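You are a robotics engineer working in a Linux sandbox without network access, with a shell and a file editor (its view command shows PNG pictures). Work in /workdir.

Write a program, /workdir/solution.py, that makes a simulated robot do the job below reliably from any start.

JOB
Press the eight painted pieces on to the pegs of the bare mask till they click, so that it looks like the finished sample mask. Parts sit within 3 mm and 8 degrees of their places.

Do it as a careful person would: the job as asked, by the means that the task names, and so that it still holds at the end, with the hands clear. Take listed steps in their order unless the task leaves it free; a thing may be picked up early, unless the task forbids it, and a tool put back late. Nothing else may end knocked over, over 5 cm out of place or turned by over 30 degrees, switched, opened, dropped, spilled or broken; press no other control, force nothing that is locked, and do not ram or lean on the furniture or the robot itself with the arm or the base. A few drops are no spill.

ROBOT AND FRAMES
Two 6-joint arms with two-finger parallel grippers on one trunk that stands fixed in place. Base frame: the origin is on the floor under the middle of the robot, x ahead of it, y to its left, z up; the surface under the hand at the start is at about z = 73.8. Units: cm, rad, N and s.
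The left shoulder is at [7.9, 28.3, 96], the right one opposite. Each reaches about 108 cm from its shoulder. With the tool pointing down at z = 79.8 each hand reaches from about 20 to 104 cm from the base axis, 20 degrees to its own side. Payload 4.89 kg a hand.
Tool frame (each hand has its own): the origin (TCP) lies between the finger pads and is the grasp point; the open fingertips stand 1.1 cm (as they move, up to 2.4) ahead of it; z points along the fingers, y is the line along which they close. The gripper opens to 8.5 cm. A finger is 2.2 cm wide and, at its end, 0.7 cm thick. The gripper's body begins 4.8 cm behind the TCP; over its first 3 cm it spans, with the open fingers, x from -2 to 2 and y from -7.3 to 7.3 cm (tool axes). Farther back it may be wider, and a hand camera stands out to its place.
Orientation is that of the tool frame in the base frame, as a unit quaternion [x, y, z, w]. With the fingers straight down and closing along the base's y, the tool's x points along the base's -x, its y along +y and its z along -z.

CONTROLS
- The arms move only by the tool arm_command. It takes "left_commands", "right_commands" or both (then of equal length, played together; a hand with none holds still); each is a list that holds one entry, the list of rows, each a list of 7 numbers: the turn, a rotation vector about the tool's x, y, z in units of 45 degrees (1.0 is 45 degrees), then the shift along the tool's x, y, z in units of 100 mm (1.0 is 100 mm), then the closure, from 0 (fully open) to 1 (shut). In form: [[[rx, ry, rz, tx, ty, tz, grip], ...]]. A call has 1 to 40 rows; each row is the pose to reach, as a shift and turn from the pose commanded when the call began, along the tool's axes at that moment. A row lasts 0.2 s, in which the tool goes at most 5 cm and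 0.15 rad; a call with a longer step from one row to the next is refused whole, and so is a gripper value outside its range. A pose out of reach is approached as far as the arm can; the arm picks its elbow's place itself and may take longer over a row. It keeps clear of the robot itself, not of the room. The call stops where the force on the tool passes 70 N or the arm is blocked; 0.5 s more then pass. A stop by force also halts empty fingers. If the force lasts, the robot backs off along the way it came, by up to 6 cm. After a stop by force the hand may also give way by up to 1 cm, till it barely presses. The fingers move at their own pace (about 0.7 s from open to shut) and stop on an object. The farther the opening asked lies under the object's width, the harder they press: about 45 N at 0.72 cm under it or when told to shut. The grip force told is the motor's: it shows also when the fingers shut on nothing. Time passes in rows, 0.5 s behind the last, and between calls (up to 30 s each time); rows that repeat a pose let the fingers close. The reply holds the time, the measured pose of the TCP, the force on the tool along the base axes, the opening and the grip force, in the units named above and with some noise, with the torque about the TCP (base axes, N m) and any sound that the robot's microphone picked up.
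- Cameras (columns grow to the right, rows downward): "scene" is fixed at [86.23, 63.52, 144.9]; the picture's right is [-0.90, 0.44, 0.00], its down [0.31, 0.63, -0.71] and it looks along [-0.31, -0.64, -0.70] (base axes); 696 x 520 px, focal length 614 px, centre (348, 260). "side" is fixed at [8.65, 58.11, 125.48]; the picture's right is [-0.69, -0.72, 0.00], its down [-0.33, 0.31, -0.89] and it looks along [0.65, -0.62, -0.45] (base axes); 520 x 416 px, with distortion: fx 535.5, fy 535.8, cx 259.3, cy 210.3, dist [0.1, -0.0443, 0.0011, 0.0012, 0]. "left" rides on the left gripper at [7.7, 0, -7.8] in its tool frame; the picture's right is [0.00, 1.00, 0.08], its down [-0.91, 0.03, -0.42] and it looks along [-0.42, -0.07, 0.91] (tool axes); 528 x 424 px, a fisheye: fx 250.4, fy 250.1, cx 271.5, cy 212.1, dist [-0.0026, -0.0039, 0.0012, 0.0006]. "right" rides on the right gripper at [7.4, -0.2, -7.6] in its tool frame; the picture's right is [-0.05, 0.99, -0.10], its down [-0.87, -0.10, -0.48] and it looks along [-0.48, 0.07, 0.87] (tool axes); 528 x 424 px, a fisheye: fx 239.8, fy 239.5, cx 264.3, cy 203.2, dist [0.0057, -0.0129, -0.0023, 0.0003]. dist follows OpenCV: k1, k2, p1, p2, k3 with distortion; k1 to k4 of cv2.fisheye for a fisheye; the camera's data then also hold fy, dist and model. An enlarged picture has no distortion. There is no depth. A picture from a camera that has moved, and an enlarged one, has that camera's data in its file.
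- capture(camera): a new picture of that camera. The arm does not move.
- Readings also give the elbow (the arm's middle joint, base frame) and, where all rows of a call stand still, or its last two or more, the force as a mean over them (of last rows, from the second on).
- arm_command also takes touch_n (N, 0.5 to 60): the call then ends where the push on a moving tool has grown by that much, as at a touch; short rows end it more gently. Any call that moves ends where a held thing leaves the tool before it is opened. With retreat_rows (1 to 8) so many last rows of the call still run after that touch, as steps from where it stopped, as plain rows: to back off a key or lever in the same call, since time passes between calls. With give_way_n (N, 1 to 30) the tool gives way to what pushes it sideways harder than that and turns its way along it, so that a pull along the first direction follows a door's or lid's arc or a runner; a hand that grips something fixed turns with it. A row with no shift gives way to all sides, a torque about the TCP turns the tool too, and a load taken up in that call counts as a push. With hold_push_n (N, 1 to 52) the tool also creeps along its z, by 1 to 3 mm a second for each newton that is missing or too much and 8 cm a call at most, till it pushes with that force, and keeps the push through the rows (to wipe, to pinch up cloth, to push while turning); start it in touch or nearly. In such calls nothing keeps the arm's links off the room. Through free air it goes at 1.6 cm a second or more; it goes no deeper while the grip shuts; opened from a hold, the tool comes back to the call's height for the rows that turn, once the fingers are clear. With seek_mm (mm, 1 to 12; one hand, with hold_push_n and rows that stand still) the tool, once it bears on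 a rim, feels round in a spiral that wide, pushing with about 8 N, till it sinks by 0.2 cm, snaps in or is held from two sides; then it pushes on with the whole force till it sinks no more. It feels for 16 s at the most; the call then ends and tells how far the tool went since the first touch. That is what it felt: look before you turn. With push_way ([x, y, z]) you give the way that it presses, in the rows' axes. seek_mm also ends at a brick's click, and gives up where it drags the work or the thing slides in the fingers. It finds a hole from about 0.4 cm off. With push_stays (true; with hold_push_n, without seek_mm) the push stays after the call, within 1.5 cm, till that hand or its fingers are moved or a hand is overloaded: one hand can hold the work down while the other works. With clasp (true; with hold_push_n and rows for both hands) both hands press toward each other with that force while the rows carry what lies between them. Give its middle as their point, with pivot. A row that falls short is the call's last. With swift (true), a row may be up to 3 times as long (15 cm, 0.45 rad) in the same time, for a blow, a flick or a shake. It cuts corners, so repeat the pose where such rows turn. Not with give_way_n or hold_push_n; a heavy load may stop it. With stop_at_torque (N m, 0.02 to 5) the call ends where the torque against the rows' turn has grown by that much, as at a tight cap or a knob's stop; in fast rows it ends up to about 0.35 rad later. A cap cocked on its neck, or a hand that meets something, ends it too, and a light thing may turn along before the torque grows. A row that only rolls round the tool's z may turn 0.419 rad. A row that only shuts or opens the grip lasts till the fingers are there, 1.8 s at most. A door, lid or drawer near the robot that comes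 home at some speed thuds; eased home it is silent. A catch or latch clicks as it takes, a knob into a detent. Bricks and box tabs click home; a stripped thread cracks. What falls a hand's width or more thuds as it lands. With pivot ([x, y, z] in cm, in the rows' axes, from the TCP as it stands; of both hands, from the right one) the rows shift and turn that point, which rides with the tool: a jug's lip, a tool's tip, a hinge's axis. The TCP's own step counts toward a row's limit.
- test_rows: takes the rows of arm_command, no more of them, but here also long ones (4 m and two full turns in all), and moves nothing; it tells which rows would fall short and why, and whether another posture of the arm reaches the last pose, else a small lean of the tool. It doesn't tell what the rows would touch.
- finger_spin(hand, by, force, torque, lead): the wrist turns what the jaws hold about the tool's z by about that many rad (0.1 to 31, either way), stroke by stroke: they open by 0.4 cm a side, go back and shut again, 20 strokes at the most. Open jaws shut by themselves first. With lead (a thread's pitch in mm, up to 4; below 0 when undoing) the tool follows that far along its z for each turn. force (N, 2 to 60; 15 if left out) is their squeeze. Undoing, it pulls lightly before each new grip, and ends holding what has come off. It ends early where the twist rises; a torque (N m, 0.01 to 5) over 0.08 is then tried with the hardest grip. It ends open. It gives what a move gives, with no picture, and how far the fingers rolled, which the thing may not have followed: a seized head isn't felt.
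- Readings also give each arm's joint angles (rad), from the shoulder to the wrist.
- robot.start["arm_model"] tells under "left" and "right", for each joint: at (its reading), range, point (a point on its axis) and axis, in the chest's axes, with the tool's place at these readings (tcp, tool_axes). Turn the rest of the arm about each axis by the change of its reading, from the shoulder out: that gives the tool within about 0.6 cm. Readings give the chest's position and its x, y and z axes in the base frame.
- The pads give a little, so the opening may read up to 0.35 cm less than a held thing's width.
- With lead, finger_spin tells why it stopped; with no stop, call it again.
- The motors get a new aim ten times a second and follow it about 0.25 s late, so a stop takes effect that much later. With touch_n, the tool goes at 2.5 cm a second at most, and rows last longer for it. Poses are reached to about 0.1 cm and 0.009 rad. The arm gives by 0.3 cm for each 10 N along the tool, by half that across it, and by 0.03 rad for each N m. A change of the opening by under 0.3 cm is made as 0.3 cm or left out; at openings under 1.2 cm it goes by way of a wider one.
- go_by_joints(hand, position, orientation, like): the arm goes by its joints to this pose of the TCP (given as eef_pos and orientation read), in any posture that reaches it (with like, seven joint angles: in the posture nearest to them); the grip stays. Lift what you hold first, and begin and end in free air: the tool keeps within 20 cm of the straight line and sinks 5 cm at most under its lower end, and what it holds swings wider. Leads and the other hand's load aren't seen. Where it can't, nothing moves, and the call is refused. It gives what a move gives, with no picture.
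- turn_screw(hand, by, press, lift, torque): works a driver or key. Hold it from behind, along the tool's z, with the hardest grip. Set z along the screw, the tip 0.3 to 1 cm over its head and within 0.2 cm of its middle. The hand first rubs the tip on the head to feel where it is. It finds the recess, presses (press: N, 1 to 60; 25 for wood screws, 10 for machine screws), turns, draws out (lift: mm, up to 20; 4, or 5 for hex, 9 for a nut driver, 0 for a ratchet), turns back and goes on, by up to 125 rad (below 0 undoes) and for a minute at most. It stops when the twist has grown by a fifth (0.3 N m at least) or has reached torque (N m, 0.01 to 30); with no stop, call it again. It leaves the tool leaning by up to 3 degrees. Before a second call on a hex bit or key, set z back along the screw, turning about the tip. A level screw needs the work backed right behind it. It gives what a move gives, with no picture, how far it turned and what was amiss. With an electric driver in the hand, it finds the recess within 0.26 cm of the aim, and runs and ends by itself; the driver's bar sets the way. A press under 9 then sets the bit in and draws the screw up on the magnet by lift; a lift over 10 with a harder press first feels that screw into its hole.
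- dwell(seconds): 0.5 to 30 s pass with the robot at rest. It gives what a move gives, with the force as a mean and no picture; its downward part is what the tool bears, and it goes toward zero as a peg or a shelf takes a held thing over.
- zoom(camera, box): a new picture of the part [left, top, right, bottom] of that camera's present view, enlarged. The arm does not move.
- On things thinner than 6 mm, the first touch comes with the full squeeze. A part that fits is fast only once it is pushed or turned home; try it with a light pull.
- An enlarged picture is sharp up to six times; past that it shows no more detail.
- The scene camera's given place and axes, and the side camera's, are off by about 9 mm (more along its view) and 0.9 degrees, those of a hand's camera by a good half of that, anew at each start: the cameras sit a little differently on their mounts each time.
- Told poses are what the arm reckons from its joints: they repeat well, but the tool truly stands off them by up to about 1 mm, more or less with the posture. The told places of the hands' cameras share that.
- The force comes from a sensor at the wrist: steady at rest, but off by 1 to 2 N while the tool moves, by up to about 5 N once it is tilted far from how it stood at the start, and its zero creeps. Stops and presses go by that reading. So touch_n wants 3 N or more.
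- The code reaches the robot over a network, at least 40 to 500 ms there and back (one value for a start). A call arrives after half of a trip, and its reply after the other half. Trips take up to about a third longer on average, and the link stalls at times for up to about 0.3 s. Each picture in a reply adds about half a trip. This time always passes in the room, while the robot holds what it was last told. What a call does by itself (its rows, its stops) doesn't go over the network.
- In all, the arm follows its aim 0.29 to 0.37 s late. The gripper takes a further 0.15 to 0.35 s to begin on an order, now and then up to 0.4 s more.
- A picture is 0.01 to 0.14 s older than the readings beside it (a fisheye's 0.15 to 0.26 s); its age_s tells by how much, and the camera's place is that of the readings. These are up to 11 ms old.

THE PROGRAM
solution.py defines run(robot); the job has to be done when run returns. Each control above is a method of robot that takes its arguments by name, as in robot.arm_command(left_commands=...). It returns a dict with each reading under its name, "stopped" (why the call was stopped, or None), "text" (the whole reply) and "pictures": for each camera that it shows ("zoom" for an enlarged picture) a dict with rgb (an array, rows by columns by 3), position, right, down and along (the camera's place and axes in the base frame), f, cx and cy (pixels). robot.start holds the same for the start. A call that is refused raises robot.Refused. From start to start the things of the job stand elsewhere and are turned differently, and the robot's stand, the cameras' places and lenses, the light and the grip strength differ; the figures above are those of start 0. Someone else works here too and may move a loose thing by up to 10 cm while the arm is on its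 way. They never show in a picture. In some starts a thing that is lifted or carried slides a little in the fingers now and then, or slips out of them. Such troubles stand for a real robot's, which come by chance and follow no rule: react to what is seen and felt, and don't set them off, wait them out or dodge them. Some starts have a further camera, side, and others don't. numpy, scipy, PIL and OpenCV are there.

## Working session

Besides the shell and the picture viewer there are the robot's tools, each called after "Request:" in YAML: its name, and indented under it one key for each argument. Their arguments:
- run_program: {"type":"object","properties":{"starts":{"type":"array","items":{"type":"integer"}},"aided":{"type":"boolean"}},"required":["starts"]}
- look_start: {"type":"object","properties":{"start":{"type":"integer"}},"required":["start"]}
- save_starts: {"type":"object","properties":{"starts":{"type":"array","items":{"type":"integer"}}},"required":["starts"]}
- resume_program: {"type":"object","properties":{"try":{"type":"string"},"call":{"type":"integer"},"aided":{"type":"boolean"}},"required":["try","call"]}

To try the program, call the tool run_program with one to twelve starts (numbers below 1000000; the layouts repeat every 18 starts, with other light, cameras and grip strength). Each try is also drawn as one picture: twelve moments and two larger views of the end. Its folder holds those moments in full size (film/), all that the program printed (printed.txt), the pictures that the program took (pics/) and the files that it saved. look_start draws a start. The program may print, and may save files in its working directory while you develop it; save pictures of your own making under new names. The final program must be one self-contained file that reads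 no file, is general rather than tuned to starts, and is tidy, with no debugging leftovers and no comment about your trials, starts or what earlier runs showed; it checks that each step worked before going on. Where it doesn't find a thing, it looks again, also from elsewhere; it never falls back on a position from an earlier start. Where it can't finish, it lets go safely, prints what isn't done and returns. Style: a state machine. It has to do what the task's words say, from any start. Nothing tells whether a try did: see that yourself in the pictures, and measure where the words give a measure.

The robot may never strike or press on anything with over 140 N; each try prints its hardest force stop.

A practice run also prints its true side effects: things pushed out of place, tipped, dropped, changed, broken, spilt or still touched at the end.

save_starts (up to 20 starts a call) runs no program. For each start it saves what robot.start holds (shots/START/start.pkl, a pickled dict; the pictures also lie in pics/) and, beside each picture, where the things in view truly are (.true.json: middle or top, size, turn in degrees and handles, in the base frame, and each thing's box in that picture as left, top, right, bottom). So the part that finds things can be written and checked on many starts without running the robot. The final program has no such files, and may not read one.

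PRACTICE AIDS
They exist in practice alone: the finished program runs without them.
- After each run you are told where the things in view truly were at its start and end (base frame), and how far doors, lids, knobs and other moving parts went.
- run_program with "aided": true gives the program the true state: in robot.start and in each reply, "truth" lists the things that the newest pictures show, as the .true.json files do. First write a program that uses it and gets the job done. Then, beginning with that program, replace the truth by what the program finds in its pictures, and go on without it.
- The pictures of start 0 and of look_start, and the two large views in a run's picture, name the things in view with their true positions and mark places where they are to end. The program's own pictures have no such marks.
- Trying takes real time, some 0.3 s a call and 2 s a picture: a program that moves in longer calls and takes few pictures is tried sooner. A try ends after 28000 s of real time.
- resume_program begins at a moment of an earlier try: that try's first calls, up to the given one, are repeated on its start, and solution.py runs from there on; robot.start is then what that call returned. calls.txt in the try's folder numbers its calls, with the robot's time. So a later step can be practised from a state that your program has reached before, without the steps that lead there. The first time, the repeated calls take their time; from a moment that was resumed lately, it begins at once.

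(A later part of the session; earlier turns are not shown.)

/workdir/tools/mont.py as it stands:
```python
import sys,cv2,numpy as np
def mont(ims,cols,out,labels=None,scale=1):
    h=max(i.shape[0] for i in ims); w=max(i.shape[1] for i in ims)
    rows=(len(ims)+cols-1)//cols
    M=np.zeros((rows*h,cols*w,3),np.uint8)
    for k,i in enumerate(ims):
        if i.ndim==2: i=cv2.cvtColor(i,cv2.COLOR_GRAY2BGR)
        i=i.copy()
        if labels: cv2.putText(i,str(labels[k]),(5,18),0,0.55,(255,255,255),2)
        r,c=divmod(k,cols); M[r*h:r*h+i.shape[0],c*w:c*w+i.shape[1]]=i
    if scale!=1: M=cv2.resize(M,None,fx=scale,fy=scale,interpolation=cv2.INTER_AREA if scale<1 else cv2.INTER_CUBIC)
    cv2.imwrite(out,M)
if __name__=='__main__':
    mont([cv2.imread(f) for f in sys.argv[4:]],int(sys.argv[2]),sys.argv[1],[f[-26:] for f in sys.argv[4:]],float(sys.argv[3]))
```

Request:
run_program:
  starts: [0,1,2,3,4,5,6,7,8]
  aided: true

```text
start 0: the program ran to its end; ended at 72 s after 65 calls; force stops 0; side effects: none; picture: runs/004_start0/film.png
truly, at the start (base frame, cm): bare mask middle [72.0, -5.9, 75.2], turned -89.0 degrees; mask nose middle [77.4, 10.9, 74.7], turned -161.0 degrees; mask eye middle [73.5, 24.2, 74.4], turned 135.0 degrees; mask eye middle [65.9, -37.7, 74.4], turned -101.0 degrees; mask brow middle [86.0, 20.7, 74.4], turned 125.0 degrees; mask mouth middle [70.3, -27.4, 74.4], turned 128.0 degrees; mask ear middle [62.1, 32.4, 74.4], turned 125.0 degrees; mask ear middle [74.4, -22.9, 74.4], turned 118.0 degrees; mask crest middle [52.9, -23.0, 74.4], turned 125.0 degrees; ink cube middle [48.7, 56.5, 74.7], turned -129.0 degrees; washi tape middle [67.4, 57.9, 74.7], turned -45.0 degrees; green tag middle [61.8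, -50.7, 75.7], turned 9.0 degrees; red tag middle [75.5, -48.7, 75.7], turned 9.0 degrees; drying board middle [69.3, -54.0, 74.7], turned -81.0 degrees; sample mask middle [99.5, -8.1, 88.1], turned -91.0 degrees
truly, at the end (base frame, cm): bare mask middle [72.0, -5.9, 75.2], turned -89.0 degrees; mask nose middle [77.4, 10.9, 74.7], turned -161.0 degrees; mask eye middle [73.5, 24.2, 74.4], turned 135.0 degrees; mask eye middle [65.9, -37.7, 74.4], turned -101.0 degrees; mask brow middle [86.0, 20.7, 74.4], turned 125.0 degrees; mask mouth middle [70.3, -27.4, 74.4], turned 128.0 degrees; mask ear middle [62.1, 32.4, 74.4], turned 125.0 degrees; mask ear middle [74.4, -22.9, 74.4], turned 118.0 degrees; mask crest middle [52.9, -23.0, 74.4], turned 125.0 degrees; ink cube middle [48.7, 56.5, 74.7], turned -129.0 degrees; green tag middle [61.8, -50.7, 75.7], turned 9.0 degrees; orange tag middle [63.1, -59.3, 75.7], turned 9.0 degrees
-0.209]
move left [ 74.  17. 110.] -> [74.12, 17.01, 110.03] None [72.143 -0.166] [0.166, 0.548, 0.0, 0.972, 1.52, 1.571, 0.164]
move left [ 52.  17. 110.] -> [51.98, 16.9, 110.08] None [55.754 -0.239] [0.241, 0.038, 0.0, 1.639, 1.677, 1.571, 0.239]
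move left [71.11 -5.25 97.78] -> [71.2, -5.18, 97.7] None [67.506  0.175] [0.445, 0.656, 0.0, 1.196, 2.094, 1.524, -0.176]
move left [69.95 -4.99 92.95] -> [69.95, -4.99, 93.01] None [66.363 -1.189] [0.55, 0.71, 0.0, 1.251, 2.194, 1.852, 1.19]
move left [67.21 -2.43 94.06] -> [67.2, -2.41, 94.06] None [54.671  0.184] [0.415, 0.525, 0.0, 1.672, 2.733, 1.466, -0.182]
move left [70.5  -4.24 92.95] -> [70.46, -4.21, 92.92] None [66.48   1.561] [0.346, 0.693, 0.0, 1.253, 2.068, 1.225, -1.56]
move left [76.3  -9.02 89.39] -> [76.21, -9.01, 89.39] None [77.835  0.155] [0.475, 1.045, 0.0, 0.62, 1.663, 1.574, -0.159]
move left [ 66.3   -9.02 100.  ] -> [66.34, -9.07, 100.0] None [73.469  0.096] [0.531, 0.747, 0.0, 0.897, 1.642, 1.566, -0.093]
move left [ 40.  48. 110.] -> [40.15, 48.01, 110.01] None [43.992  0.573] [-0.574, -0.419, 0.0, 2.005, 1.59, 1.566, -0.576]
move right [ 52. -33. 110.] -> [51.95, -32.97, 109.96] None [51.753 -0.097] [-0.096, -0.096, 0.0, 1.772, 1.672, 1.571, -0.096]
move right [ 76. -33. 110.] -> [76.02, -33.04, 109.99] None [ 7.0532e+01 -6.3000e-02] [-0.065, 0.496, 0.0, 1.054, 1.546, 1.571, -0.063]
move right [ 74.  -7. 110.] -> [73.91, -7.0, 110.05] None [75.649  0.299] [0.3, 0.661, 0.0, 0.791, 1.459, 1.573, 0.293]
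move right [ 52.  -7. 110.] -> [52.02, -6.91, 110.13] None [59.968  0.416] [0.417, 0.175, 0.0, 1.485, 1.655, 1.571, 0.419]
move right [71.03 -6.43 97.78] -> [71.01, -6.46, 97.77] None [61.486 -0.192] [0.3, 0.506, 0.0, 1.442, 2.194, 1.515, -0.188]
move right [70.3  -7.36 92.95] -> [70.33, -7.35, 92.97] None [60.377 -1.588] [0.194, 0.555, 0.0, 1.48, 2.142, 1.225, -1.592]
move right [66.81 -8.74 94.06] -> [66.8, -8.69, 94.02] None [48.407 -0.205] [0.264, 0.405, 0.0, 1.874, 2.813, 1.452, -0.201]
move right [69.85 -6.54 92.95] -> [69.8, -6.59, 92.95] None [60.207  1.182] [0.414, 0.571, 0.0, 1.491, 2.295, 1.85, 1.182]
move right [76.66 -3.35 89.39] -> [76.65, -3.34, 89.34] None [71.61  -0.167] [0.333, 0.843, 0.0, 1.004, 1.845, 1.571, -0.168]
move right [ 66.66  -3.35 100.  ] -> [66.68, -3.3, 100.08] None [66.9   -0.121] [0.38, 0.552, 0.0, 1.222, 1.775, 1.571, -0.12]
move right [ 40. -44. 110.] -> [39.88, -43.91, 109.99] None [43.743 -0.463] [-0.468, -0.44, 0.0, 2.018, 1.578, 1.564, -0.466]

start 1: the program ran to its end; ended at 81 s after 65 calls; force stops 0; side effects: none; picture: runs/004_start1/film.png
truly, at the start (base frame, cm): bare mask middle [84.4, -2.2, 74.8], turned -117.0 degrees; mask nose middle [84.3, 17.4, 74.3], turned -45.0 degrees; mask eye middle [71.4, 23.2, 74.0], turned 163.0 degrees; mask eye middle [60.9, 20.0, 74.0], turned 88.0 degrees; mask brow middle [95.5, -30.5, 74.0], turned -17.0 degrees; mask mouth middle [74.8, 20.1, 74.0], turned 44.0 degrees; mask ear middle [53.8, -18.3, 74.0], turned 104.0 degrees; mask ear middle [74.1, -32.4, 74.0], turned 42.0 degrees; mask crest middle [77.0, -23.9, 74.0], turned -81.0 degrees; glue bottle middle [76.6, 41.5, 82.2], turned 77.0 degrees; green tag middle [67.6, -40.4, 75.3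], turned -29.0 degrees; orange tag middle [63.5, -47.9, 75.3], turned -29.0 degrees; brown paint bottle middle [65.5, -11.2, 78.4], turned 149.0 degrees; drying board middle [71.4, -47.4, 74.3], turned -119.0 degrees; washi tape middle [81.6, 56.9, 74.5], turned -139.0 degrees; thumb nut middle [57.5, -58.9, 74.1], turned -114.0 degrees
truly, at the end (base frame, cm): bare mask middle [84.4, -2.2, 74.8], turned -117.0 degrees; mask nose middle [84.3, 17.4, 74.3], turned -45.0 degrees; mask eye middle [71.4, 23.2, 74.0], turned 163.0 degrees; mask eye middle [60.9, 20.0, 74.0], turned 88.0 degrees; mask brow middle [95.5, -30.5, 74.0], turned -17.0 degrees; mask mouth middle [74.8, 20.1, 74.0], turned 44.0 degrees; mask ear middle [53.8, -18.3, 74.0], turned 104.0 degrees; mask ear middle [74.1, -32.4, 74.0], turned 42.0 degrees; mask crest middle [77.0, -23.9, 74.0], turned -81.0 degrees; orange tag middle [63.5, -47.9, 75.3], turned -29.0 degrees; thumb nut middle [57.5, -58.9, 74.1], turned -114.0 degrees; green tag middle [67.6, -40.4, 75.3], turned -29.0 degrees; ink cube middle [62.4, 64.3, 74.4], turned 106.0 degrees
 left [ 74.  17. 110.] -> [73.98, 17.03, 110.04] None [72.143 -0.166] [0.166, 0.545, 0.0, 0.979, 1.522, 1.571, 0.166]
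move left [ 52.  17. 110.] -> [51.99, 17.0, 110.01] None [55.754 -0.239] [0.239, 0.038, 0.0, 1.642, 1.679, 1.571, 0.239]
move left [83.44 -1.66 97.38] -> [83.4, -1.7, 97.42] None [75.515  0.157] [0.353, 0.892, 0.0, 0.789, 1.932, 1.532, -0.154]
move left [82.26 -1.53 92.55] -> [82.29, -1.53, 92.5] None [74.544 -1.197] [0.442, 0.939, 0.0, 0.841, 2.007, 1.852, 1.194]
move left [79.25  0.7  93.66] -> [79.28, 0.71, 93.64] None [62.986  0.161] [0.323, 0.703, 0.0, 1.381, 2.621, 1.468, -0.166]
move left [82.72 -0.72 92.55] -> [82.72, -0.73, 92.6] None [74.607  1.531] [0.26, 0.92, 0.0, 0.853, 1.906, 1.229, -1.525]
move left [86.48 -3.37 89.76] -> [86.39, -3.27, 89.76] None [78.296  0.151] [0.361, 1.091, 0.0, 0.585, 1.873, 1.546, -0.155]
move left [ 76.48  -3.37 100.  ] -> [76.58, -3.43, 99.91] None [72.778  0.106] [0.407, 0.763, 0.0, 0.935, 1.894, 1.553, -0.105]
move left [ 40.  48. 110.] -> [40.03, 48.06, 109.76] None [43.992  0.573] [-0.581, -0.421, 0.0, 2.012, 1.587, 1.56, -0.583]
move right [ 52. -33. 110.] -> [51.96, -32.99, 109.96] None [51.753 -0.097] [-0.096, -0.096, 0.0, 1.773, 1.677, 1.571, -0.098]
move right [ 76. -33. 110.] -> [76.05, -33.03, 109.94] None [ 7.0532e+01 -6.3000e-02] [-0.063, 0.494, 0.0, 1.059, 1.552, 1.571, -0.065]
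move right [ 74.  -7. 110.] -> [74.03, -7.01, 110.0] None [75.649  0.299] [0.298, 0.672, 0.0, 0.773, 1.445, 1.571, 0.298]
move right [ 52.  -7. 110.] -> [52.0, -6.97, 110.06] None [59.968  0.416] [0.417, 0.171, 0.0, 1.492, 1.663, 1.571, 0.417]
move right [83.41 -2.7  97.38] -> [83.36, -2.75, 97.33] None [73.507 -0.161] [0.304, 0.827, 0.0, 0.908, 1.983, 1.531, -0.162]
move right [82.66 -3.61 92.55] -> [82.68, -3.57, 92.55] None [72.577 -1.538] [0.209, 0.866, 0.0, 0.949, 1.934, 1.225, -1.534]
move right [79.13 -4.88 93.66] -> [79.12, -4.87, 93.68] None [60.917 -0.166] [0.276, 0.66, 0.0, 1.463, 2.667, 1.473, -0.164]
move right [82.24 -2.78 92.55] -> [82.24, -2.76, 92.47] None [72.504  1.195] [0.398, 0.878, 0.0, 0.956, 2.061, 1.855, 1.197]
move right [87.19 -0.78 89.63] -> [87.17, -0.85, 89.63] None [78.185 -0.152] [0.314, 1.077, 0.0, 0.599, 1.826, 1.548, -0.152]
move right [ 77.19  -0.78 100.  ] -> [77.24, -0.79, 100.03] None [72.6   -0.112] [0.358, 0.745, 0.0, 0.946, 1.838, 1.559, -0.112]
move right [ 40. -44. 110.] -> [40.07, -43.97, 109.98] None [43.743 -0.463] [-0.461, -0.433, 0.0, 2.014, 1.581, 1.571, -0.468]

start 2: the program ran to its end; ended at 80 s after 65 calls; force stops 0; side effects: none; picture: runs/004_start2/film.png
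truly, at the start (base frame, cm): bare mask middle [56.3, 18.4, 75.2], turned -138.0 degrees; mask nose middle [79.6, 28.5, 74.7], turned 137.0 degrees; mask eye middle [85.5, -13.3, 74.4], turned 57.0 degrees; mask eye middle [63.4, -0.2, 74.4], turned -15.0 degrees; mask brow middle [47.8, 51.6, 74.4], turned 155.0 degrees; mask mouth middle [63.4, 47.0, 74.4], turned -139.0 degrees; mask ear middle [69.9, -10.3, 74.4], turned 146.0 degrees; mask ear middle [80.7, 5.8, 74.4], turned -164.0 degrees; mask crest middle [71.9, 35.6, 74.4], turned -64.0 degrees; green tag middle [79.5, -24.2, 75.6], turned 8.0 degrees
truly, at the end (base frame, cm): bare mask middle [56.3, 18.4, 75.2], turned -138.0 degrees; mask nose middle [79.6, 28.5, 74.7], turned 137.0 degrees; mask eye middle [85.5, -13.3, 74.4], turned 57.0 degrees; mask eye middle [63.4, -0.2, 74.4], turned -15.0 degrees; mask brow middle [47.8, 51.6, 74.4], turned 155.0 degrees; mask mouth middle [63.4, 47.0, 74.4], turned -139.0 degrees; mask ear middle [69.9, -10.3, 74.4], turned 146.0 degrees; mask ear middle [80.7, 5.8, 74.4], turned -164.0 degrees; mask crest middle [71.9, 35.6, 74.4], turned -64.0 degrees; washi tape middle [47.3, 74.8, 74.7], turned -37.0 degrees
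]
move left [ 74.  17. 110.] -> [73.91, 17.02, 110.04] None [72.143 -0.166] [0.166, 0.541, 0.0, 0.984, 1.525, 1.567, 0.164]
move left [ 52.  17. 110.] -> [52.0, 16.97, 109.93] None [55.754 -0.239] [0.241, 0.037, 0.0, 1.646, 1.686, 1.573, 0.239]
move left [55.3  18.87 97.78] -> [55.33, 18.94, 97.81] None [43.371  0.272] [0.157, 0.068, 0.0, 2.023, 2.33, 1.501, -0.272]
move left [54.12 18.91 92.95] -> [54.08, 18.86, 92.89] None [41.397 -1.146] [0.318, 0.171, 0.0, 2.084, 2.496, 1.841, 1.147]
move left [50.95 20.91 94.06] -> [50.94, 20.93, 94.08] None [29.227  0.32 ] [0.068, -0.021, 0.0, 2.416, 2.916, 1.379, -0.321]
move left [54.52 19.75 92.95] -> [54.53, 19.74, 92.96] None [41.933  1.719] [0.01, 0.134, 0.0, 2.066, 2.262, 1.216, -1.721]
move left [61.11 16.14 89.39] -> [61.04, 16.17, 89.34] None [52.419  0.222] [0.218, 0.403, 0.0, 1.749, 2.149, 1.574, -0.22]
move left [ 51.11  16.14 100.  ] -> [51.18, 16.22, 100.03] None [49.135  0.179] [0.257, 0.086, 0.0, 1.854, 1.941, 1.567, -0.18]
move left [ 40.  48. 110.] -> [39.98, 47.92, 110.01] None [43.992  0.573] [-0.571, -0.419, 0.0, 2.004, 1.58, 1.571, -0.574]
move right [ 52. -33. 110.] -> [52.02, -33.05, 109.96] None [51.753 -0.097] [-0.098, -0.096, 0.0, 1.772, 1.677, 1.569, -0.098]
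move right [ 76. -33. 110.] -> [75.97, -32.97, 110.06] None [ 7.0532e+01 -6.3000e-02] [-0.061, 0.492, 0.0, 1.058, 1.55, 1.578, -0.059]
move right [ 74.  -7. 110.] -> [74.0, -6.99, 110.04] None [75.649  0.299] [0.298, 0.67, 0.0, 0.777, 1.447, 1.569, 0.298]
move right [ 52.  -7. 110.] -> [52.07, -7.04, 109.9] None [59.968  0.416] [0.414, 0.169, 0.0, 1.497, 1.669, 1.569, 0.415]
move right [55.59 17.55 97.78] -> [55.51, 17.51, 97.75] None [64.692 -0.183] [0.689, 0.585, 0.0, 1.314, 2.143, 1.529, -0.182]
move right [55.26 16.42 92.95] -> [55.3, 16.42, 92.96] None [63.628 -1.573] [0.583, 0.63, 0.0, 1.36, 2.1, 1.225, -1.576]
move right [52.52 13.86 94.06] -> [52.58, 13.84, 94.07] None [51.747 -0.193] [0.651, 0.469, 0.0, 1.773, 2.786, 1.454, -0.195]
move right [54.54 17.02 92.95] -> [54.53, 17.02, 92.9] None [63.488  1.186] [0.796, 0.649, 0.0, 1.356, 2.225, 1.852, 1.185]
move right [59.7  22.48 89.39] -> [59.61, 22.43, 89.48] None [74.93 -0.16] [0.714, 0.937, 0.0, 0.827, 1.765, 1.566, -0.164]
move right [ 49.7   22.48 100.  ] -> [49.74, 22.62, 99.96] None [72.446 -0.074] [0.805, 0.712, 0.0, 0.962, 1.677, 1.576, -0.066]
move right [ 40. -44. 110.] -> [40.2, -44.04, 109.94] None [43.743 -0.463] [-0.464, -0.426, 0.0, 2.011, 1.578, 1.566, -0.463]

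start 3: the program ran to its end; ended at 75 s after 65 calls; force stops 0; side effects: none; picture: runs/004_start3/film.png
truly, at the start (base frame, cm): bare mask middle [72.9, 17.4, 75.7], turned -86.0 degrees; mask nose middle [91.7, 17.1, 75.2], turned -173.0 degrees; mask eye middle [68.0, -9.6, 74.8], turned 40.0 degrees; mask eye middle [76.9, 42.4, 74.8], turned 133.0 degrees; mask brow middle [86.1, 47.2, 74.8], turned 117.0 degrees; mask mouth middle [83.4, -4.9, 74.8], turned 115.0 degrees; mask ear middle [65.6, 44.0, 74.8], turned -41.0 degrees; mask ear middle [78.1, 3.7, 74.8], turned 72.0 degrees; mask crest middle [102.7, 0.6, 74.8], turned -111.0 degrees; ink cube middle [44.6, 78.0, 75.2], turned -64.0 degrees; washi tape middle [56.0, 82.2, 75.1], turned -36.0 degrees; green tag middle [79.2, -29.6, 76.0], turned 58.0 degrees; red tag middle [86.3, -18.3, 76.0], turned 58.0 degrees
truly, at the end (base frame, cm): bare mask middle [72.9, 17.4, 75.7], turned -86.0 degrees; mask nose middle [91.7, 17.1, 75.2], turned -173.0 degrees; mask eye middle [68.0, -9.6, 74.8], turned 40.0 degrees; mask eye middle [76.9, 42.4, 74.8], turned 133.0 degrees; mask brow middle [86.1, 47.2, 74.8], turned 117.0 degrees; mask mouth middle [83.4, -4.9, 74.8], turned 115.0 degrees; mask ear middle [65.6, 44.0, 74.8], turned -41.0 degrees; mask ear middle [78.1, 3.7, 74.8], turned 72.0 degrees; mask crest middle [102.7, 0.6, 74.8], turned -111.0 degrees
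ve left [ 74.  17. 110.] -> [73.95, 17.0, 110.06] None [72.143 -0.166] [0.166, 0.545, 0.0, 0.979, 1.524, 1.571, 0.166]
move left [ 52.  17. 110.] -> [52.06, 17.02, 110.01] None [55.754 -0.239] [0.239, 0.04, 0.0, 1.641, 1.681, 1.571, 0.239]
move left [71.86 17.78 98.28] -> [71.76, 17.76, 98.25] None [57.962  0.204] [0.143, 0.414, 0.0, 1.566, 2.218, 1.52, -0.201]
move left [70.68 17.72 93.45] -> [70.75, 17.7, 93.51] None [56.538 -1.176] [0.262, 0.485, 0.0, 1.616, 2.339, 1.852, 1.176]
move left [67.35 19.44 94.56] -> [67.33, 19.46, 94.57] None [44.663  0.22 ] [0.094, 0.318, 0.0, 1.986, 2.836, 1.436, -0.225]
move left [71.01 18.59 93.45] -> [71.0, 18.63, 93.4] None [56.762  1.608] [0.026, 0.466, 0.0, 1.609, 2.173, 1.222, -1.602]
move left [77.88 15.57 89.89] -> [77.93, 15.56, 89.89] None [67.865  0.176] [0.178, 0.74, 0.0, 1.176, 1.913, 1.574, -0.18]
move left [ 67.88  15.57 100.  ] -> [67.79, 15.49, 99.95] None [62.651  0.149] [0.206, 0.44, 0.0, 1.396, 1.836, 1.573, -0.143]
move left [ 40.  48. 110.] -> [40.04, 48.03, 109.87] None [43.992  0.573] [-0.579, -0.421, 0.0, 2.009, 1.587, 1.562, -0.581]
move right [ 52. -33. 110.] -> [52.01, -32.99, 109.97] None [51.753 -0.097] [-0.098, -0.096, 0.0, 1.772, 1.677, 1.569, -0.098]
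move right [ 76. -33. 110.] -> [75.96, -33.0, 109.96] None [ 7.0532e+01 -6.3000e-02] [-0.061, 0.494, 0.0, 1.058, 1.552, 1.578, -0.061]
move right [ 74.  -7. 110.] -> [74.01, -7.02, 110.03] None [75.649  0.299] [0.298, 0.672, 0.0, 0.771, 1.442, 1.569, 0.298]
move right [ 52.  -7. 110.] -> [52.0, -6.98, 109.93] None [59.968  0.416] [0.417, 0.169, 0.0, 1.499, 1.672, 1.573, 0.417]
move right [72.07 16.67 98.28] -> [72.03, 16.71, 98.32] None [75.27  -0.158] [0.564, 0.873, 0.0, 0.801, 1.922, 1.531, -0.155]
move right [71.57 15.6  93.45] -> [71.62, 15.59, 93.43] None [74.306 -1.533] [0.471, 0.902, 0.0, 0.862, 1.89, 1.229, -1.532]
move right [68.48 13.47 94.56] -> [68.49, 13.48, 94.65] None [62.648 -0.163] [0.534, 0.681, 0.0, 1.393, 2.611, 1.468, -0.168]
move right [70.95 16.29 93.45] -> [70.93, 16.27, 93.37] None [74.228  1.197] [0.656, 0.916, 0.0, 0.862, 2.002, 1.855, 1.196]
move right [75.24 19.48 90.53] -> [75.28, 19.41, 90.52] None [79.898 -0.15 ] [0.576, 1.152, 0.0, 0.424, 1.726, 1.553, -0.147]
move right [ 65.24  19.48 100.  ] -> [65.25, 19.46, 100.04] None [75.554 -0.082] [0.642, 0.84, 0.0, 0.777, 1.765, 1.555, -0.087]
move right [ 40. -44. 110.] -> [39.97, -44.03, 109.83] None [43.743 -0.463] [-0.468, -0.44, 0.0, 2.023, 1.587, 1.567, -0.468]

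start 4: the program ran to its end; ended at 86 s after 65 calls; force stops 0; side effects: none; picture: runs/004_start4/film.png
truly, at the start (base frame, cm): bare mask middle [61.1, 11.3, 74.8], turned 107.0 degrees; mask nose middle [81.0, 16.8, 74.3], turned 123.0 degrees; mask eye middle [80.7, 8.9, 74.0], turned -98.0 degrees; mask eye middle [93.0, 6.9, 74.0], turned 128.0 degrees; mask brow middle [60.3, 47.4, 74.0], turned 58.0 degrees; mask mouth middle [76.2, 38.6, 74.0], turned 12.0 degrees; mask ear middle [82.9, 26.9, 74.0], turned -4.0 degrees; mask ear middle [51.5, 31.1, 74.0], turned 83.0 degrees; mask crest middle [76.1, -7.2, 74.0], turned 35.0 degrees; brown paint bottle middle [68.3, -22.5, 78.3], turned 175.0 degrees; green tag middle [81.3, -20.1, 75.2], turned -21.0 degrees; orange tag middle [78.4, -27.9, 75.2], turned -21.0 degrees; green paint bottle middle [57.5, 61.7, 78.3], turned -128.0 degrees; drying board middle [86.0, -26.3, 74.2], turned -111.0 degrees; glue bottle middle [91.2, 56.4, 82.1], turned 109.0 degrees; red tag middle [93.6, -24.7, 75.2], turned -21.0 degrees
truly, at the end (base frame, cm): bare mask middle [61.1, 11.3, 74.8], turned 107.0 degrees; mask nose middle [81.0, 16.8, 74.3], turned 123.0 degrees; mask eye middle [80.7, 8.9, 74.0], turned -98.0 degrees; mask eye middle [93.0, 6.9, 74.0], turned 128.0 degrees; mask brow middle [60.3, 47.4, 74.0], turned 58.0 degrees; mask mouth middle [76.2, 38.6, 74.0], turned 12.0 degrees; mask ear middle [82.9, 26.9, 74.0], turned -4.0 degrees; mask ear middle [51.5, 31.1, 74.0], turned 83.0 degrees; mask crest middle [76.1, -7.2, 74.0], turned 35.0 degrees; green paint bottle middle [57.5, 61.7, 78.3], turned -128.0 degrees
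8]
move left [ 74.  17. 110.] -> [74.03, 16.97, 109.95] None [72.143 -0.166] [0.166, 0.545, 0.0, 0.981, 1.529, 1.571, 0.168]
move left [ 52.  17. 110.] -> [51.97, 16.99, 110.04] None [55.754 -0.239] [0.239, 0.037, 0.0, 1.642, 1.682, 1.571, 0.239]
move left [60.13 11.84 97.38] -> [60.06, 11.91, 97.35] None [49.962  0.234] [0.267, 0.243, 0.0, 1.829, 2.314, 1.513, -0.232]
move left [58.96 11.96 92.55] -> [58.98, 11.96, 92.55] None [48.36  -1.162] [0.403, 0.332, 0.0, 1.874, 2.442, 1.843, 1.155]
move left [55.93 14.18 93.66] -> [55.91, 14.13, 93.61] None [36.314  0.263] [0.206, 0.169, 0.0, 2.225, 2.927, 1.419, -0.253]
move left [59.41 12.77 92.55] -> [59.38, 12.76, 92.59] None [48.69   1.659] [0.134, 0.305, 0.0, 1.864, 2.243, 1.215, -1.665]
move left [65.74  8.72 88.99] -> [65.78, 8.74, 88.99] None [59.594  0.197] [0.312, 0.562, 0.0, 1.508, 2.07, 1.578, -0.199]
move left [ 55.74   8.72 100.  ] -> [55.75, 8.74, 100.01] None [55.955  0.144] [0.361, 0.265, 0.0, 1.641, 1.911, 1.566, -0.15]
move left [ 40.  48. 110.] -> [39.76, 47.84, 110.02] None [43.992  0.573] [-0.574, -0.428, 0.0, 2.009, 1.58, 1.571, -0.567]
move right [ 52. -33. 110.] -> [51.97, -33.01, 109.93] None [51.753 -0.097] [-0.098, -0.096, 0.0, 1.773, 1.677, 1.571, -0.098]
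move right [ 76. -33. 110.] -> [76.01, -33.01, 110.02] None [ 7.0532e+01 -6.3000e-02] [-0.063, 0.492, 0.0, 1.059, 1.552, 1.571, -0.063]
move right [ 74.  -7. 110.] -> [73.96, -6.99, 110.02] None [75.649  0.299] [0.298, 0.668, 0.0, 0.778, 1.447, 1.571, 0.3]
move right [ 52.  -7. 110.] -> [52.03, -7.03, 110.01] None [59.968  0.416] [0.415, 0.171, 0.0, 1.494, 1.665, 1.571, 0.417]
move right [60.31 10.53 97.38] -> [60.32, 10.57, 97.42] None [62.702 -0.188] [0.574, 0.543, 0.0, 1.391, 2.178, 1.522, -0.188]
move right [59.85  9.44 92.55] -> [59.82, 9.4, 92.52] None [61.637 -1.582] [0.468, 0.59, 0.0, 1.435, 2.131, 1.223, -1.58]
move right [56.85  7.19 93.66] -> [56.87, 7.19, 93.7] None [49.717 -0.199] [0.538, 0.438, 0.0, 1.834, 2.81, 1.452, -0.201]
move right [59.2  10.11 92.55] -> [59.23, 10.1, 92.53] None [61.488  1.183] [0.684, 0.607, 0.0, 1.442, 2.283, 1.85, 1.182]
move right [64.92 14.99 88.99] -> [64.85, 15.0, 88.99] None [72.924 -0.164] [0.606, 0.881, 0.0, 0.944, 1.829, 1.571, -0.162]
move right [ 54.92  14.99 100.  ] -> [54.94, 15.0, 99.94] None [69.848 -0.087] [0.682, 0.635, 0.0, 1.089, 1.724, 1.573, -0.086]
move right [ 40. -44. 110.] -> [39.99, -43.9, 110.02] None [43.743 -0.463] [-0.461, -0.431, 0.0, 2.011, 1.573, 1.571, -0.461]

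start 5: the program ran to its end; ended at 102 s after 65 calls; force stops 0; side effects: none; picture: runs/004_start5/film.png
truly, at the start (base frame, cm): bare mask middle [76.8, -1.1, 74.9], turned -85.0 degrees; mask nose middle [69.6, -23.3, 74.4], turned -144.0 degrees; mask eye middle [85.7, -23.5, 74.1], turned -60.0 degrees; mask eye middle [57.8, 24.2, 74.1], turned 78.0 degrees; mask brow middle [98.6, 22.5, 74.1], turned -25.0 degrees; mask mouth middle [92.2, 14.1, 74.1], turned 178.0 degrees; mask ear middle [76.0, 31.0, 74.1], turned -140.0 degrees; mask ear middle [80.9, -30.5, 74.1], turned 178.0 degrees; mask crest middle [58.4, -29.7, 74.1], turned 4.0 degrees; brown paint bottle middle [71.7, 21.1, 78.5], turned -5.0 degrees; green tag middle [67.1, -38.6, 75.5], turned -18.0 degrees; orange tag middle [64.4, -46.9, 75.5], turned -18.0 degrees; drying board middle [72.4, -44.9, 74.5], turned -108.0 degrees; red tag middle [80.3, -42.9, 75.5], turned -18.0 degrees
truly, at the end (base frame, cm): 
2]
move left [ 74.  17. 110.] -> [73.97, 16.98, 110.07] None [72.143 -0.166] [0.166, 0.545, 0.0, 0.976, 1.52, 1.567, 0.164]
move left [ 52.  17. 110.] -> [51.99, 17.03, 109.99] None [55.754 -0.239] [0.237, 0.038, 0.0, 1.641, 1.679, 1.571, 0.237]
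move left [75.86 -0.53 97.48] -> [75.93, -0.42, 97.45] None [68.688  0.172] [0.368, 0.691, 0.0, 1.147, 2.086, 1.531, -0.168]
move left [74.69 -0.36 92.65] -> [74.68, -0.41, 92.72] None [67.592 -1.19 ] [0.469, 0.745, 0.0, 1.194, 2.169, 1.85, 1.189]
move left [71.75  1.98 93.76] -> [71.71, 1.99, 93.77] None [55.927  0.18 ] [0.337, 0.557, 0.0, 1.634, 2.728, 1.463, -0.182]
move left [75.17  0.44 92.65] -> [75.18, 0.47, 92.65] None [67.695  1.556] [0.271, 0.733, 0.0, 1.189, 2.035, 1.227, -1.557]
move left [81.34 -3.86 89.09] -> [81.37, -3.9, 89.08] None [79.087  0.153] [0.394, 1.11, 0.0, 0.504, 1.613, 1.569, -0.154]
move left [ 71.34  -3.86 100.  ] -> [71.28, -3.8, 99.92] None [74.256  0.103] [0.443, 0.766, 0.0, 0.867, 1.635, 1.569, -0.106]
move left [ 40.  48. 110.] -> [39.96, 47.89, 110.15] None [43.992  0.573] [-0.571, -0.428, 0.0, 2.009, 1.588, 1.569, -0.574]
move right [ 52. -33. 110.] -> [51.97, -32.96, 110.07] None [51.753 -0.097] [-0.096, -0.096, 0.0, 1.77, 1.674, 1.571, -0.096]
move right [ 76. -33. 110.] -> [75.96, -33.02, 109.97] None [ 7.0532e+01 -6.3000e-02] [-0.063, 0.492, 0.0, 1.061, 1.553, 1.571, -0.065]
move right [ 74.  -7. 110.] -> [74.0, -7.05, 109.94] None [75.649  0.299] [0.298, 0.67, 0.0, 0.777, 1.447, 1.571, 0.298]
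move right [ 52.  -7. 110.] -> [52.02, -6.97, 110.05] None [59.968  0.416] [0.417, 0.171, 0.0, 1.492, 1.663, 1.571, 0.417]
move right [75.84 -1.65 97.48] -> [75.82, -1.69, 97.48] None [67.611 -0.175] [0.344, 0.661, 0.0, 1.196, 2.103, 1.525, -0.173]
move right [75.14 -2.6  92.65] -> [75.18, -2.56, 92.69] None [66.605 -1.56 ] [0.244, 0.705, 0.0, 1.234, 2.054, 1.227, -1.562]
move right [71.68 -4.06 93.76] -> [71.7, -4.04, 93.74] None [54.811 -0.183] [0.312, 0.536, 0.0, 1.67, 2.742, 1.464, -0.183]
move right [74.67 -1.79 92.65] -> [74.6, -1.78, 92.67] None [66.495  1.189] [0.445, 0.719, 0.0, 1.241, 2.185, 1.847, 1.192]
move right [81.4   1.56 89.09] -> [81.4, 1.51, 89.06] None [77.979 -0.155] [0.37, 1.054, 0.0, 0.611, 1.669, 1.573, -0.154]
move right [ 71.4    1.56 100.  ] -> [71.43, 1.55, 99.98] None [73.085 -0.108] [0.417, 0.731, 0.0, 0.93, 1.663, 1.573, -0.106]
move right [ 40. -44. 110.] -> [40.25, -44.11, 110.14] None [43.743 -0.463] [-0.463, -0.422, 0.0, 2.002, 1.573, 1.571, -0.471]

start 6: the program ran to its end; ended at 92 s after 65 calls; force stops 0; side effects: none; picture: runs/004_start6/film.png
truly, at the start (base frame, cm): bare mask middle [78.9, 5.4, 75.0], turned -83.0 degrees; mask nose middle [93.2, 26.9, 74.5], turned 85.0 degrees; mask eye middle [76.8, -29.2, 74.2], turned 57.0 degrees; mask eye middle [81.2, -13.1, 74.2], turned 91.0 degrees; mask brow middle [73.0, 39.7, 74.2], turned -59.0 degrees; mask mouth middle [53.7, -13.9, 74.2], turned 125.0 degrees; mask ear middle [80.3, 25.3, 74.2], turned -152.0 degrees; mask ear middle [69.1, 28.3, 74.2], turned 145.0 degrees; mask crest middle [54.6, 5.7, 74.2], turned -170.0 degrees; brown paint bottle middle [61.9, -22.8, 78.6], turned -178.0 degrees; green tag middle [72.0, -40.2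, 75.4], turned 22.0 degrees; red tag middle [84.1, -35.3, 75.4], turned 22.0 degrees; drying board middle [79.6, -41.5, 74.5], turned -68.0 degrees; orange tag middle [75.1, -47.8, 75.4], turned 22.0 degrees; blue tag middle [87.1, -42.8, 75.4], turned -158.0 degrees; thumb nut middle [64.9, -52.5, 74.3], turned -131.0 degrees
truly, at the end (base frame, cm): bare mask middle [78.9, 5.4, 75.0], turned -83.0 degrees; mask nose middle [93.2, 26.9, 74.5], turned 85.0 degrees; mask eye middle [76.8, -29.2, 74.2], turned 57.0 degrees; mask eye middle [81.2, -13.1, 74.2], turned 91.0 degrees; mask brow middle [73.0, 39.7, 74.2], turned -59.0 degrees; mask mouth middle [53.7, -13.9, 74.2], turned 125.0 degrees; mask ear middle [80.3, 25.3, 74.2], turned -152.0 degrees; mask ear middle [69.1, 28.3, 74.2], turned 145.0 degrees; mask crest middle [54.6, 5.7, 74.2], turned -170.0 degrees; brown paint bottle middle [61.9, -22.8, 78.6], turned -178.0 degrees; thumb nut middle [64.9, -52.5, 74.3], turned -131.0 degrees
571, -0.208]
move left [ 74.  17. 110.] -> [74.02, 16.97, 110.01] None [72.143 -0.166] [0.166, 0.546, 0.0, 0.977, 1.522, 1.571, 0.168]
move left [ 52.  17. 110.] -> [52.03, 17.01, 110.08] None [55.754 -0.239] [0.239, 0.038, 0.0, 1.639, 1.677, 1.571, 0.239]
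move left [77.91  5.9  97.58] -> [77.83, 5.88, 97.51] None [67.46   0.175] [0.284, 0.658, 0.0, 1.199, 2.098, 1.527, -0.171]
move left [76.73  5.97 92.75] -> [76.77, 5.99, 92.83] None [66.332 -1.189] [0.384, 0.712, 0.0, 1.251, 2.197, 1.847, 1.182]
move left [73.61  8.05 93.86] -> [73.65, 8.01, 93.82] None [54.644  0.183] [0.253, 0.531, 0.0, 1.677, 2.749, 1.464, -0.18]
move left [77.15  6.8  92.75] -> [77.09, 6.8, 92.78] None [66.446  1.561] [0.183, 0.698, 0.0, 1.246, 2.058, 1.225, -1.56]
move left [83.65  3.02 89.19] -> [83.64, 3.06, 89.12] None [77.812  0.155] [0.309, 1.047, 0.0, 0.625, 1.672, 1.571, -0.155]
move left [ 73.65   3.02 100.  ] -> [73.72, 3.02, 100.05] None [72.616  0.115] [0.349, 0.716, 0.0, 0.955, 1.672, 1.571, -0.115]
move left [ 40.  48. 110.] -> [39.93, 47.86, 110.27] None [43.992  0.573] [-0.571, -0.424, 0.0, 2.0, 1.576, 1.571, -0.569]
move right [ 52. -33. 110.] -> [52.02, -32.99, 109.96] None [51.753 -0.097] [-0.096, -0.096, 0.0, 1.772, 1.677, 1.571, -0.098]
move right [ 76. -33. 110.] -> [75.98, -33.1, 110.0] None [ 7.0532e+01 -6.3000e-02] [-0.065, 0.492, 0.0, 1.059, 1.552, 1.571, -0.065]
move right [ 74.  -7. 110.] -> [74.12, -6.98, 109.95] None [75.649  0.299] [0.298, 0.674, 0.0, 0.77, 1.443, 1.571, 0.298]
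move right [ 52.  -7. 110.] -> [51.96, -6.91, 110.02] None [59.968  0.416] [0.419, 0.171, 0.0, 1.494, 1.665, 1.571, 0.426]
move right [77.97  4.8  97.58] -> [77.92, 4.81, 97.54] None [72.633 -0.163] [0.408, 0.801, 0.0, 0.949, 1.993, 1.527, -0.164]
move right [77.32  3.81 92.75] -> [77.38, 3.82, 92.76] None [71.682 -1.541] [0.314, 0.836, 0.0, 1.0, 1.958, 1.232, -1.543]
move right [73.94  2.18 93.86] -> [73.89, 2.2, 93.88] None [59.996 -0.169] [0.38, 0.635, 0.0, 1.496, 2.674, 1.473, -0.169]
move right [76.81  4.6  92.75] -> [76.78, 4.58, 92.72] None [71.601  1.194] [0.503, 0.85, 0.0, 1.002, 2.073, 1.85, 1.197]
move right [82.14  7.51 89.65] -> [82.17, 7.48, 89.66] None [79.223 -0.151] [0.424, 1.122, 0.0, 0.49, 1.71, 1.559, -0.15]
move right [ 72.14   7.51 100.  ] -> [72.16, 7.47, 99.97] None [74.247 -0.099] [0.475, 0.785, 0.0, 0.864, 1.749, 1.559, -0.106]
move right [ 40. -44. 110.] -> [39.88, -43.95, 109.93] None [43.743 -0.463] [-0.466, -0.438, 0.0, 2.018, 1.578, 1.567, -0.468]

start 7: the program ran to its end; ended at 100 s after 65 calls; force stops 0; side effects: none; picture: runs/004_start7/film.png
truly, at the start (base frame, cm): bare mask middle [78.8, 5.2, 76.3], turned -73.0 degrees; mask nose middle [72.0, -27.9, 75.8], turned -96.0 degrees; mask eye middle [91.4, -10.8, 75.5], turned 103.0 degrees; mask eye middle [81.4, 37.2, 75.5], turned -89.0 degrees; mask brow middle [78.3, -21.1, 75.5], turned 19.0 degrees; mask mouth middle [62.8, 28.4, 75.5], turned -12.0 degrees; mask ear middle [55.4, 4.2, 75.5], turned 138.0 degrees; mask ear middle [81.3, 20.1, 75.5], turned 126.0 degrees; mask crest middle [74.1, 30.3, 75.5], turned 47.0 degrees; green tag middle [80.9, -36.9, 76.8], turned 50.0 degrees; red tag middle [89.8, -26.3, 76.8], turned 50.0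 degrees; drying board middle [88.7, -34.4, 75.8], turned -40.0 degrees; orange tag middle [87.6, -42.5, 76.8], turned 50.0 degrees; blue tag middle [96.4, -31.9, 76.8], turned -130.0 degrees; brown paint bottle middle [100.7, -15.4, 79.8], turned 48.0 degrees
truly, at the end (base frame, cm): bare mask middle [78.8, 5.2, 76.3], turned -73.0 degrees; mask nose middle [72.0, -27.9, 75.8], turned -96.0 degrees; mask eye middle [91.4, -10.8, 75.5], turned 103.0 degrees; mask eye middle [81.4, 37.2, 75.5], turned -89.0 degrees; mask brow middle [78.3, -21.1, 75.5], turned 19.0 degrees; mask mouth middle [62.8, 28.4, 75.5], turned -12.0 degrees; mask ear middle [55.4, 4.2, 75.5], turned 138.0 degrees; mask ear middle [81.3, 20.1, 75.5], turned 126.0 degrees; mask crest middle [74.1, 30.3, 75.5], turned 47.0 degrees; ink cube middle [35.3, 66.9, 75.9], turned -124.0 degrees; washi tape middle [51.1, 65.8, 76.0], turned -80.0 degrees
truly, parts that move: kit box right side turns from 90 (shut) to 0 (open) degrees: 0 at the start, 0 to 0 on the way, 0 at the end
.573, -0.213]
move left [ 74.  17. 110.] -> [74.1, 16.94, 109.9] None [72.143 -0.166] [0.168, 0.548, 0.0, 0.977, 1.527, 1.573, 0.169]
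move left [ 52.  17. 110.] -> [52.0, 16.92, 110.04] None [55.754 -0.239] [0.241, 0.038, 0.0, 1.641, 1.681, 1.573, 0.244]
move left [77.81  5.7  98.88] -> [77.75, 5.75, 98.86] None [67.907  0.175] [0.286, 0.648, 0.0, 1.18, 2.07, 1.525, -0.171]
move left [76.63  5.77 94.05] -> [76.64, 5.78, 93.99] None [66.68  -1.189] [0.389, 0.702, 0.0, 1.237, 2.173, 1.854, 1.183]
move left [73.52  7.87 95.16] -> [73.52, 7.81, 95.23] None [54.977  0.183] [0.255, 0.511, 0.0, 1.667, 2.719, 1.459, -0.178]
move left [77.06  6.6  94.05] -> [77.1, 6.67, 93.96] None [66.815  1.561] [0.187, 0.691, 0.0, 1.223, 2.023, 1.229, -1.56]
move left [83.54  2.8  90.49] -> [83.52, 2.76, 90.51] None [78.113  0.155] [0.314, 1.04, 0.0, 0.604, 1.649, 1.574, -0.159]
move left [ 73.54   2.8  100.  ] -> [73.53, 2.77, 100.03] None [72.629  0.115] [0.354, 0.717, 0.0, 0.951, 1.669, 1.571, -0.113]
move left [ 40.  48. 110.] -> [39.88, 47.82, 110.12] None [43.992  0.573] [-0.567, -0.422, 0.0, 2.004, 1.58, 1.576, -0.562]
move right [ 52. -33. 110.] -> [52.0, -33.02, 109.93] None [51.753 -0.097] [-0.098, -0.096, 0.0, 1.775, 1.679, 1.571, -0.098]
move right [ 76. -33. 110.] -> [75.98, -33.0, 109.89] None [ 7.0532e+01 -6.3000e-02] [-0.063, 0.494, 0.0, 1.059, 1.55, 1.573, -0.063]
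move right [ 74.  -7. 110.] -> [74.04, -7.02, 110.06] None [75.649  0.299] [0.298, 0.674, 0.0, 0.766, 1.438, 1.571, 0.298]
move right [ 52.  -7. 110.] -> [51.96, -7.02, 109.9] None [59.968  0.416] [0.417, 0.168, 0.0, 1.501, 1.672, 1.571, 0.417]
move right [77.87  4.6  98.88] -> [77.9, 4.55, 98.85] None [72.863 -0.164] [0.407, 0.787, 0.0, 0.941, 1.976, 1.531, -0.161]
move right [77.22  3.62 94.05] -> [77.22, 3.63, 94.08] None [71.836 -1.542] [0.312, 0.82, 0.0, 0.993, 1.934, 1.23, -1.541]
move right [73.84  1.98 95.16] -> [73.85, 1.96, 95.13] None [60.108 -0.169] [0.375, 0.618, 0.0, 1.492, 2.653, 1.464, -0.173]
move right [76.71  4.4  94.05] -> [76.72, 4.43, 94.04] None [71.735  1.194] [0.503, 0.838, 0.0, 0.988, 2.046, 1.852, 1.199]
move right [82.05  7.3  90.95] -> [82.02, 7.22, 90.98] None [79.318 -0.152] [0.422, 1.107, 0.0, 0.487, 1.691, 1.555, -0.155]
move right [ 72.05   7.3  100.  ] -> [72.0, 7.36, 99.99] None [74.058 -0.1  ] [0.476, 0.778, 0.0, 0.874, 1.754, 1.56, -0.101]
move right [ 40. -44. 110.] -> [39.71, -43.74, 110.04] None [43.743 -0.463] [-0.463, -0.445, 0.0, 2.019, 1.578, 1.569, -0.459]

start 8: the program ran to its end; ended at 80 s after 65 calls; force stops 0; side effects: none; picture: runs/004_start8/film.png
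truly, at the start (base frame, cm): bare mask middle [65.9, 1.0, 74.5], turned 102.0 degrees; mask nose middle [90.2, -6.9, 74.0], turned -57.0 degrees; mask eye middle [88.5, -16.5, 73.7], turned 169.0 degrees; mask eye middle [105.7, 14.4, 73.7], turned 90.0 degrees; mask brow middle [82.3, -7.8, 73.7], turned -100.0 degrees; mask mouth middle [76.5, 20.4, 73.7], turned 119.0 degrees; mask ear middle [88.6, 9.6, 73.7], turned -45.0 degrees; mask ear middle [72.0, -22.1, 73.7], turned -128.0 degrees; mask crest middle [56.1, -23.3, 73.7], turned 35.0 degrees; glue bottle middle [84.0, -37.6, 81.8], turned -67.0 degrees; red tag middle [71.6, -49.8, 74.9], turned 1.0 degrees; green tag middle [57.9, -50.1, 74.9], turned 1.0 degrees; drying board middle [64.9, -54.2, 74.0], turned -89.0 degrees; blue tag middle [71.9, -58.4, 74.9], turned -179.0 degrees; orange tag middle [58.1, -58.7, 74.9], turned 1.0 degrees; brown paint bottle middle [83.0, 38.5, 78.0], turned -151.0 degrees
truly, at the end (base frame, cm): bare mask middle [65.9, 1.0, 74.5], turned 102.0 degrees; mask nose middle [90.2, -6.9, 74.0], turned -57.0 degrees; mask eye middle [88.5, -16.5, 73.7], turned 169.0 degrees; mask eye middle [105.7, 14.4, 73.7], turned 90.0 degrees; mask brow middle [82.3, -7.8, 73.7], turned -100.0 degrees; mask mouth middle [76.5, 20.4, 73.7], turned 119.0 degrees; mask ear middle [88.6, 9.6, 73.7], turned -45.0 degrees; mask ear middle [72.0, -22.1, 73.7], turned -128.0 degrees; mask crest middle [56.1, -23.3, 73.7], turned 35.0 degrees; green tag middle [57.9, -50.1, 74.9], turned 1.0 degrees; orange tag middle [58.1, -58.7, 74.9], turned 1.0 degrees; ink cube middle [62.2, 61.2, 74.0], turned -161.0 degrees
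, 1.571, -0.209]
move left [ 74.  17. 110.] -> [74.15, 16.97, 110.07] None [72.143 -0.166] [0.166, 0.55, 0.0, 0.97, 1.518, 1.569, 0.166]
move left [ 52.  17. 110.] -> [51.91, 16.98, 110.0] None [55.754 -0.239] [0.239, 0.037, 0.0, 1.642, 1.679, 1.569, 0.239]
move left [64.99  1.62 97.08] -> [65.03, 1.69, 97.04] None [58.726  0.2  ] [0.394, 0.456, 0.0, 1.538, 2.238, 1.524, -0.197]
move left [63.83  1.85 92.25] -> [63.86, 1.82, 92.27] None [57.442 -1.178] [0.511, 0.527, 0.0, 1.585, 2.346, 1.85, 1.176]
move left [61.02  4.34 93.36] -> [61.03, 4.4, 93.41] None [45.596  0.215] [0.347, 0.363, 0.0, 1.96, 2.855, 1.435, -0.215]
move left [64.36  2.62 92.25] -> [64.35, 2.58, 92.15] None [57.624  1.601] [0.283, 0.51, 0.0, 1.574, 2.18, 1.227, -1.599]
move left [70.28 -2.   88.69] -> [70.27, -2.02, 88.77] None [68.842  0.173] [0.428, 0.778, 0.0, 1.138, 1.918, 1.571, -0.171]
move left [ 60.28  -2.   100.  ] -> [60.3, -1.96, 99.96] None [65.013  0.112] [0.489, 0.499, 0.0, 1.307, 1.81, 1.573, -0.11]
move left [ 40.  48. 110.] -> [40.04, 48.04, 110.09] None [43.992  0.573] [-0.578, -0.422, 0.0, 2.005, 1.583, 1.564, -0.578]
move right [ 52. -33. 110.] -> [51.98, -32.97, 110.03] None [51.753 -0.097] [-0.096, -0.096, 0.0, 1.772, 1.676, 1.571, -0.096]
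move right [ 76. -33. 110.] -> [76.02, -33.04, 109.99] None [ 7.0532e+01 -6.3000e-02] [-0.065, 0.492, 0.0, 1.058, 1.552, 1.571, -0.063]
move right [ 74.  -7. 110.] -> [73.96, -6.99, 110.0] None [75.649  0.299] [0.3, 0.67, 0.0, 0.775, 1.445, 1.571, 0.3]
move right [ 52.  -7. 110.] -> [52.02, -6.98, 110.03] None [59.968  0.416] [0.417, 0.171, 0.0, 1.492, 1.663, 1.573, 0.417]
move right [65.    0.36 97.08] -> [65.03, 0.35, 97.07] None [59.814 -0.196] [0.421, 0.48, 0.0, 1.499, 2.224, 1.522, -0.199]
move right [64.39 -0.66 92.25] -> [64.37, -0.69, 92.27] None [58.728 -1.596] [0.307, 0.531, 0.0, 1.539, 2.169, 1.22, -1.597]
move right [61.1  -2.45 93.36] -> [61.09, -2.42, 93.35] None [46.734 -0.21 ] [0.379, 0.387, 0.0, 1.929, 2.855, 1.447, -0.208]
move right [63.85  0.1  92.25] -> [63.83, 0.16, 92.21] None [58.558  1.18 ] [0.538, 0.552, 0.0, 1.546, 2.33, 1.854, 1.18]
move right [70.21  4.1  88.69] -> [70.18, 4.07, 88.74] None [69.972 -0.17 ] [0.452, 0.808, 0.0, 1.084, 1.89, 1.573, -0.168]
move right [ 60.21   4.1  100.  ] -> [60.3, 4.08, 99.91] None [66.197 -0.107] [0.515, 0.534, 0.0, 1.253, 1.787, 1.573, -0.105]
move right [ 40. -44. 110.] -> [40.07, -44.03, 109.92] None [43.743 -0.463] [-0.471, -0.433, 0.0, 2.016, 1.578, 1.56, -0.473]
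```

```bash
cd /workdir; cat > tools/ld.py <<'E'
import pickle,cv2,numpy as np,sys,glob
sys.path.insert(0,'/workdir/tools'); sys.path.insert(0,'/workdir/dev')
from mont import mont as _m
def load(d):
    D=pickle.load(open(f'/workdir/runs/{d}/log.pkl','rb'))
    for e in D['log']: e['pic']['rgb']=cv2.imdecode(e['pic']['rgb'],1)
    return D
def pics(D,tag,hand=None):
    return [e for e in D['log'] if e['tag'][0]==tag and (hand is None or e['tag'][1]==hand)]
def show(ims,cols,out='/workdir/tmp/a.png',labels=None,scale=1):
    _m([np.ascontiguousarray(np.clip(i,0,255).astype(np.uint8)[...,::-1] if i.ndim==3 else np.clip(i,0,255).astype(np.uint8)) for i in ims],cols,out,labels,scale)
E
python3 - <<'E'
import sys; sys.path.insert(0,'/workdir/tools')
from ld import *
ims=[]
for s in (1,4,7,8):
    D=load(f'004_start{s}')
    ims+=[pics(D,'calz','left')[1]['pic']['rgb'],pics(D,'pegs','right')[0]['pic']['rgb'],pics(D,'survey','right')[2]['pic']['rgb']]
show(ims,3,scale=0.85)
E
```

```text
(no output)
```

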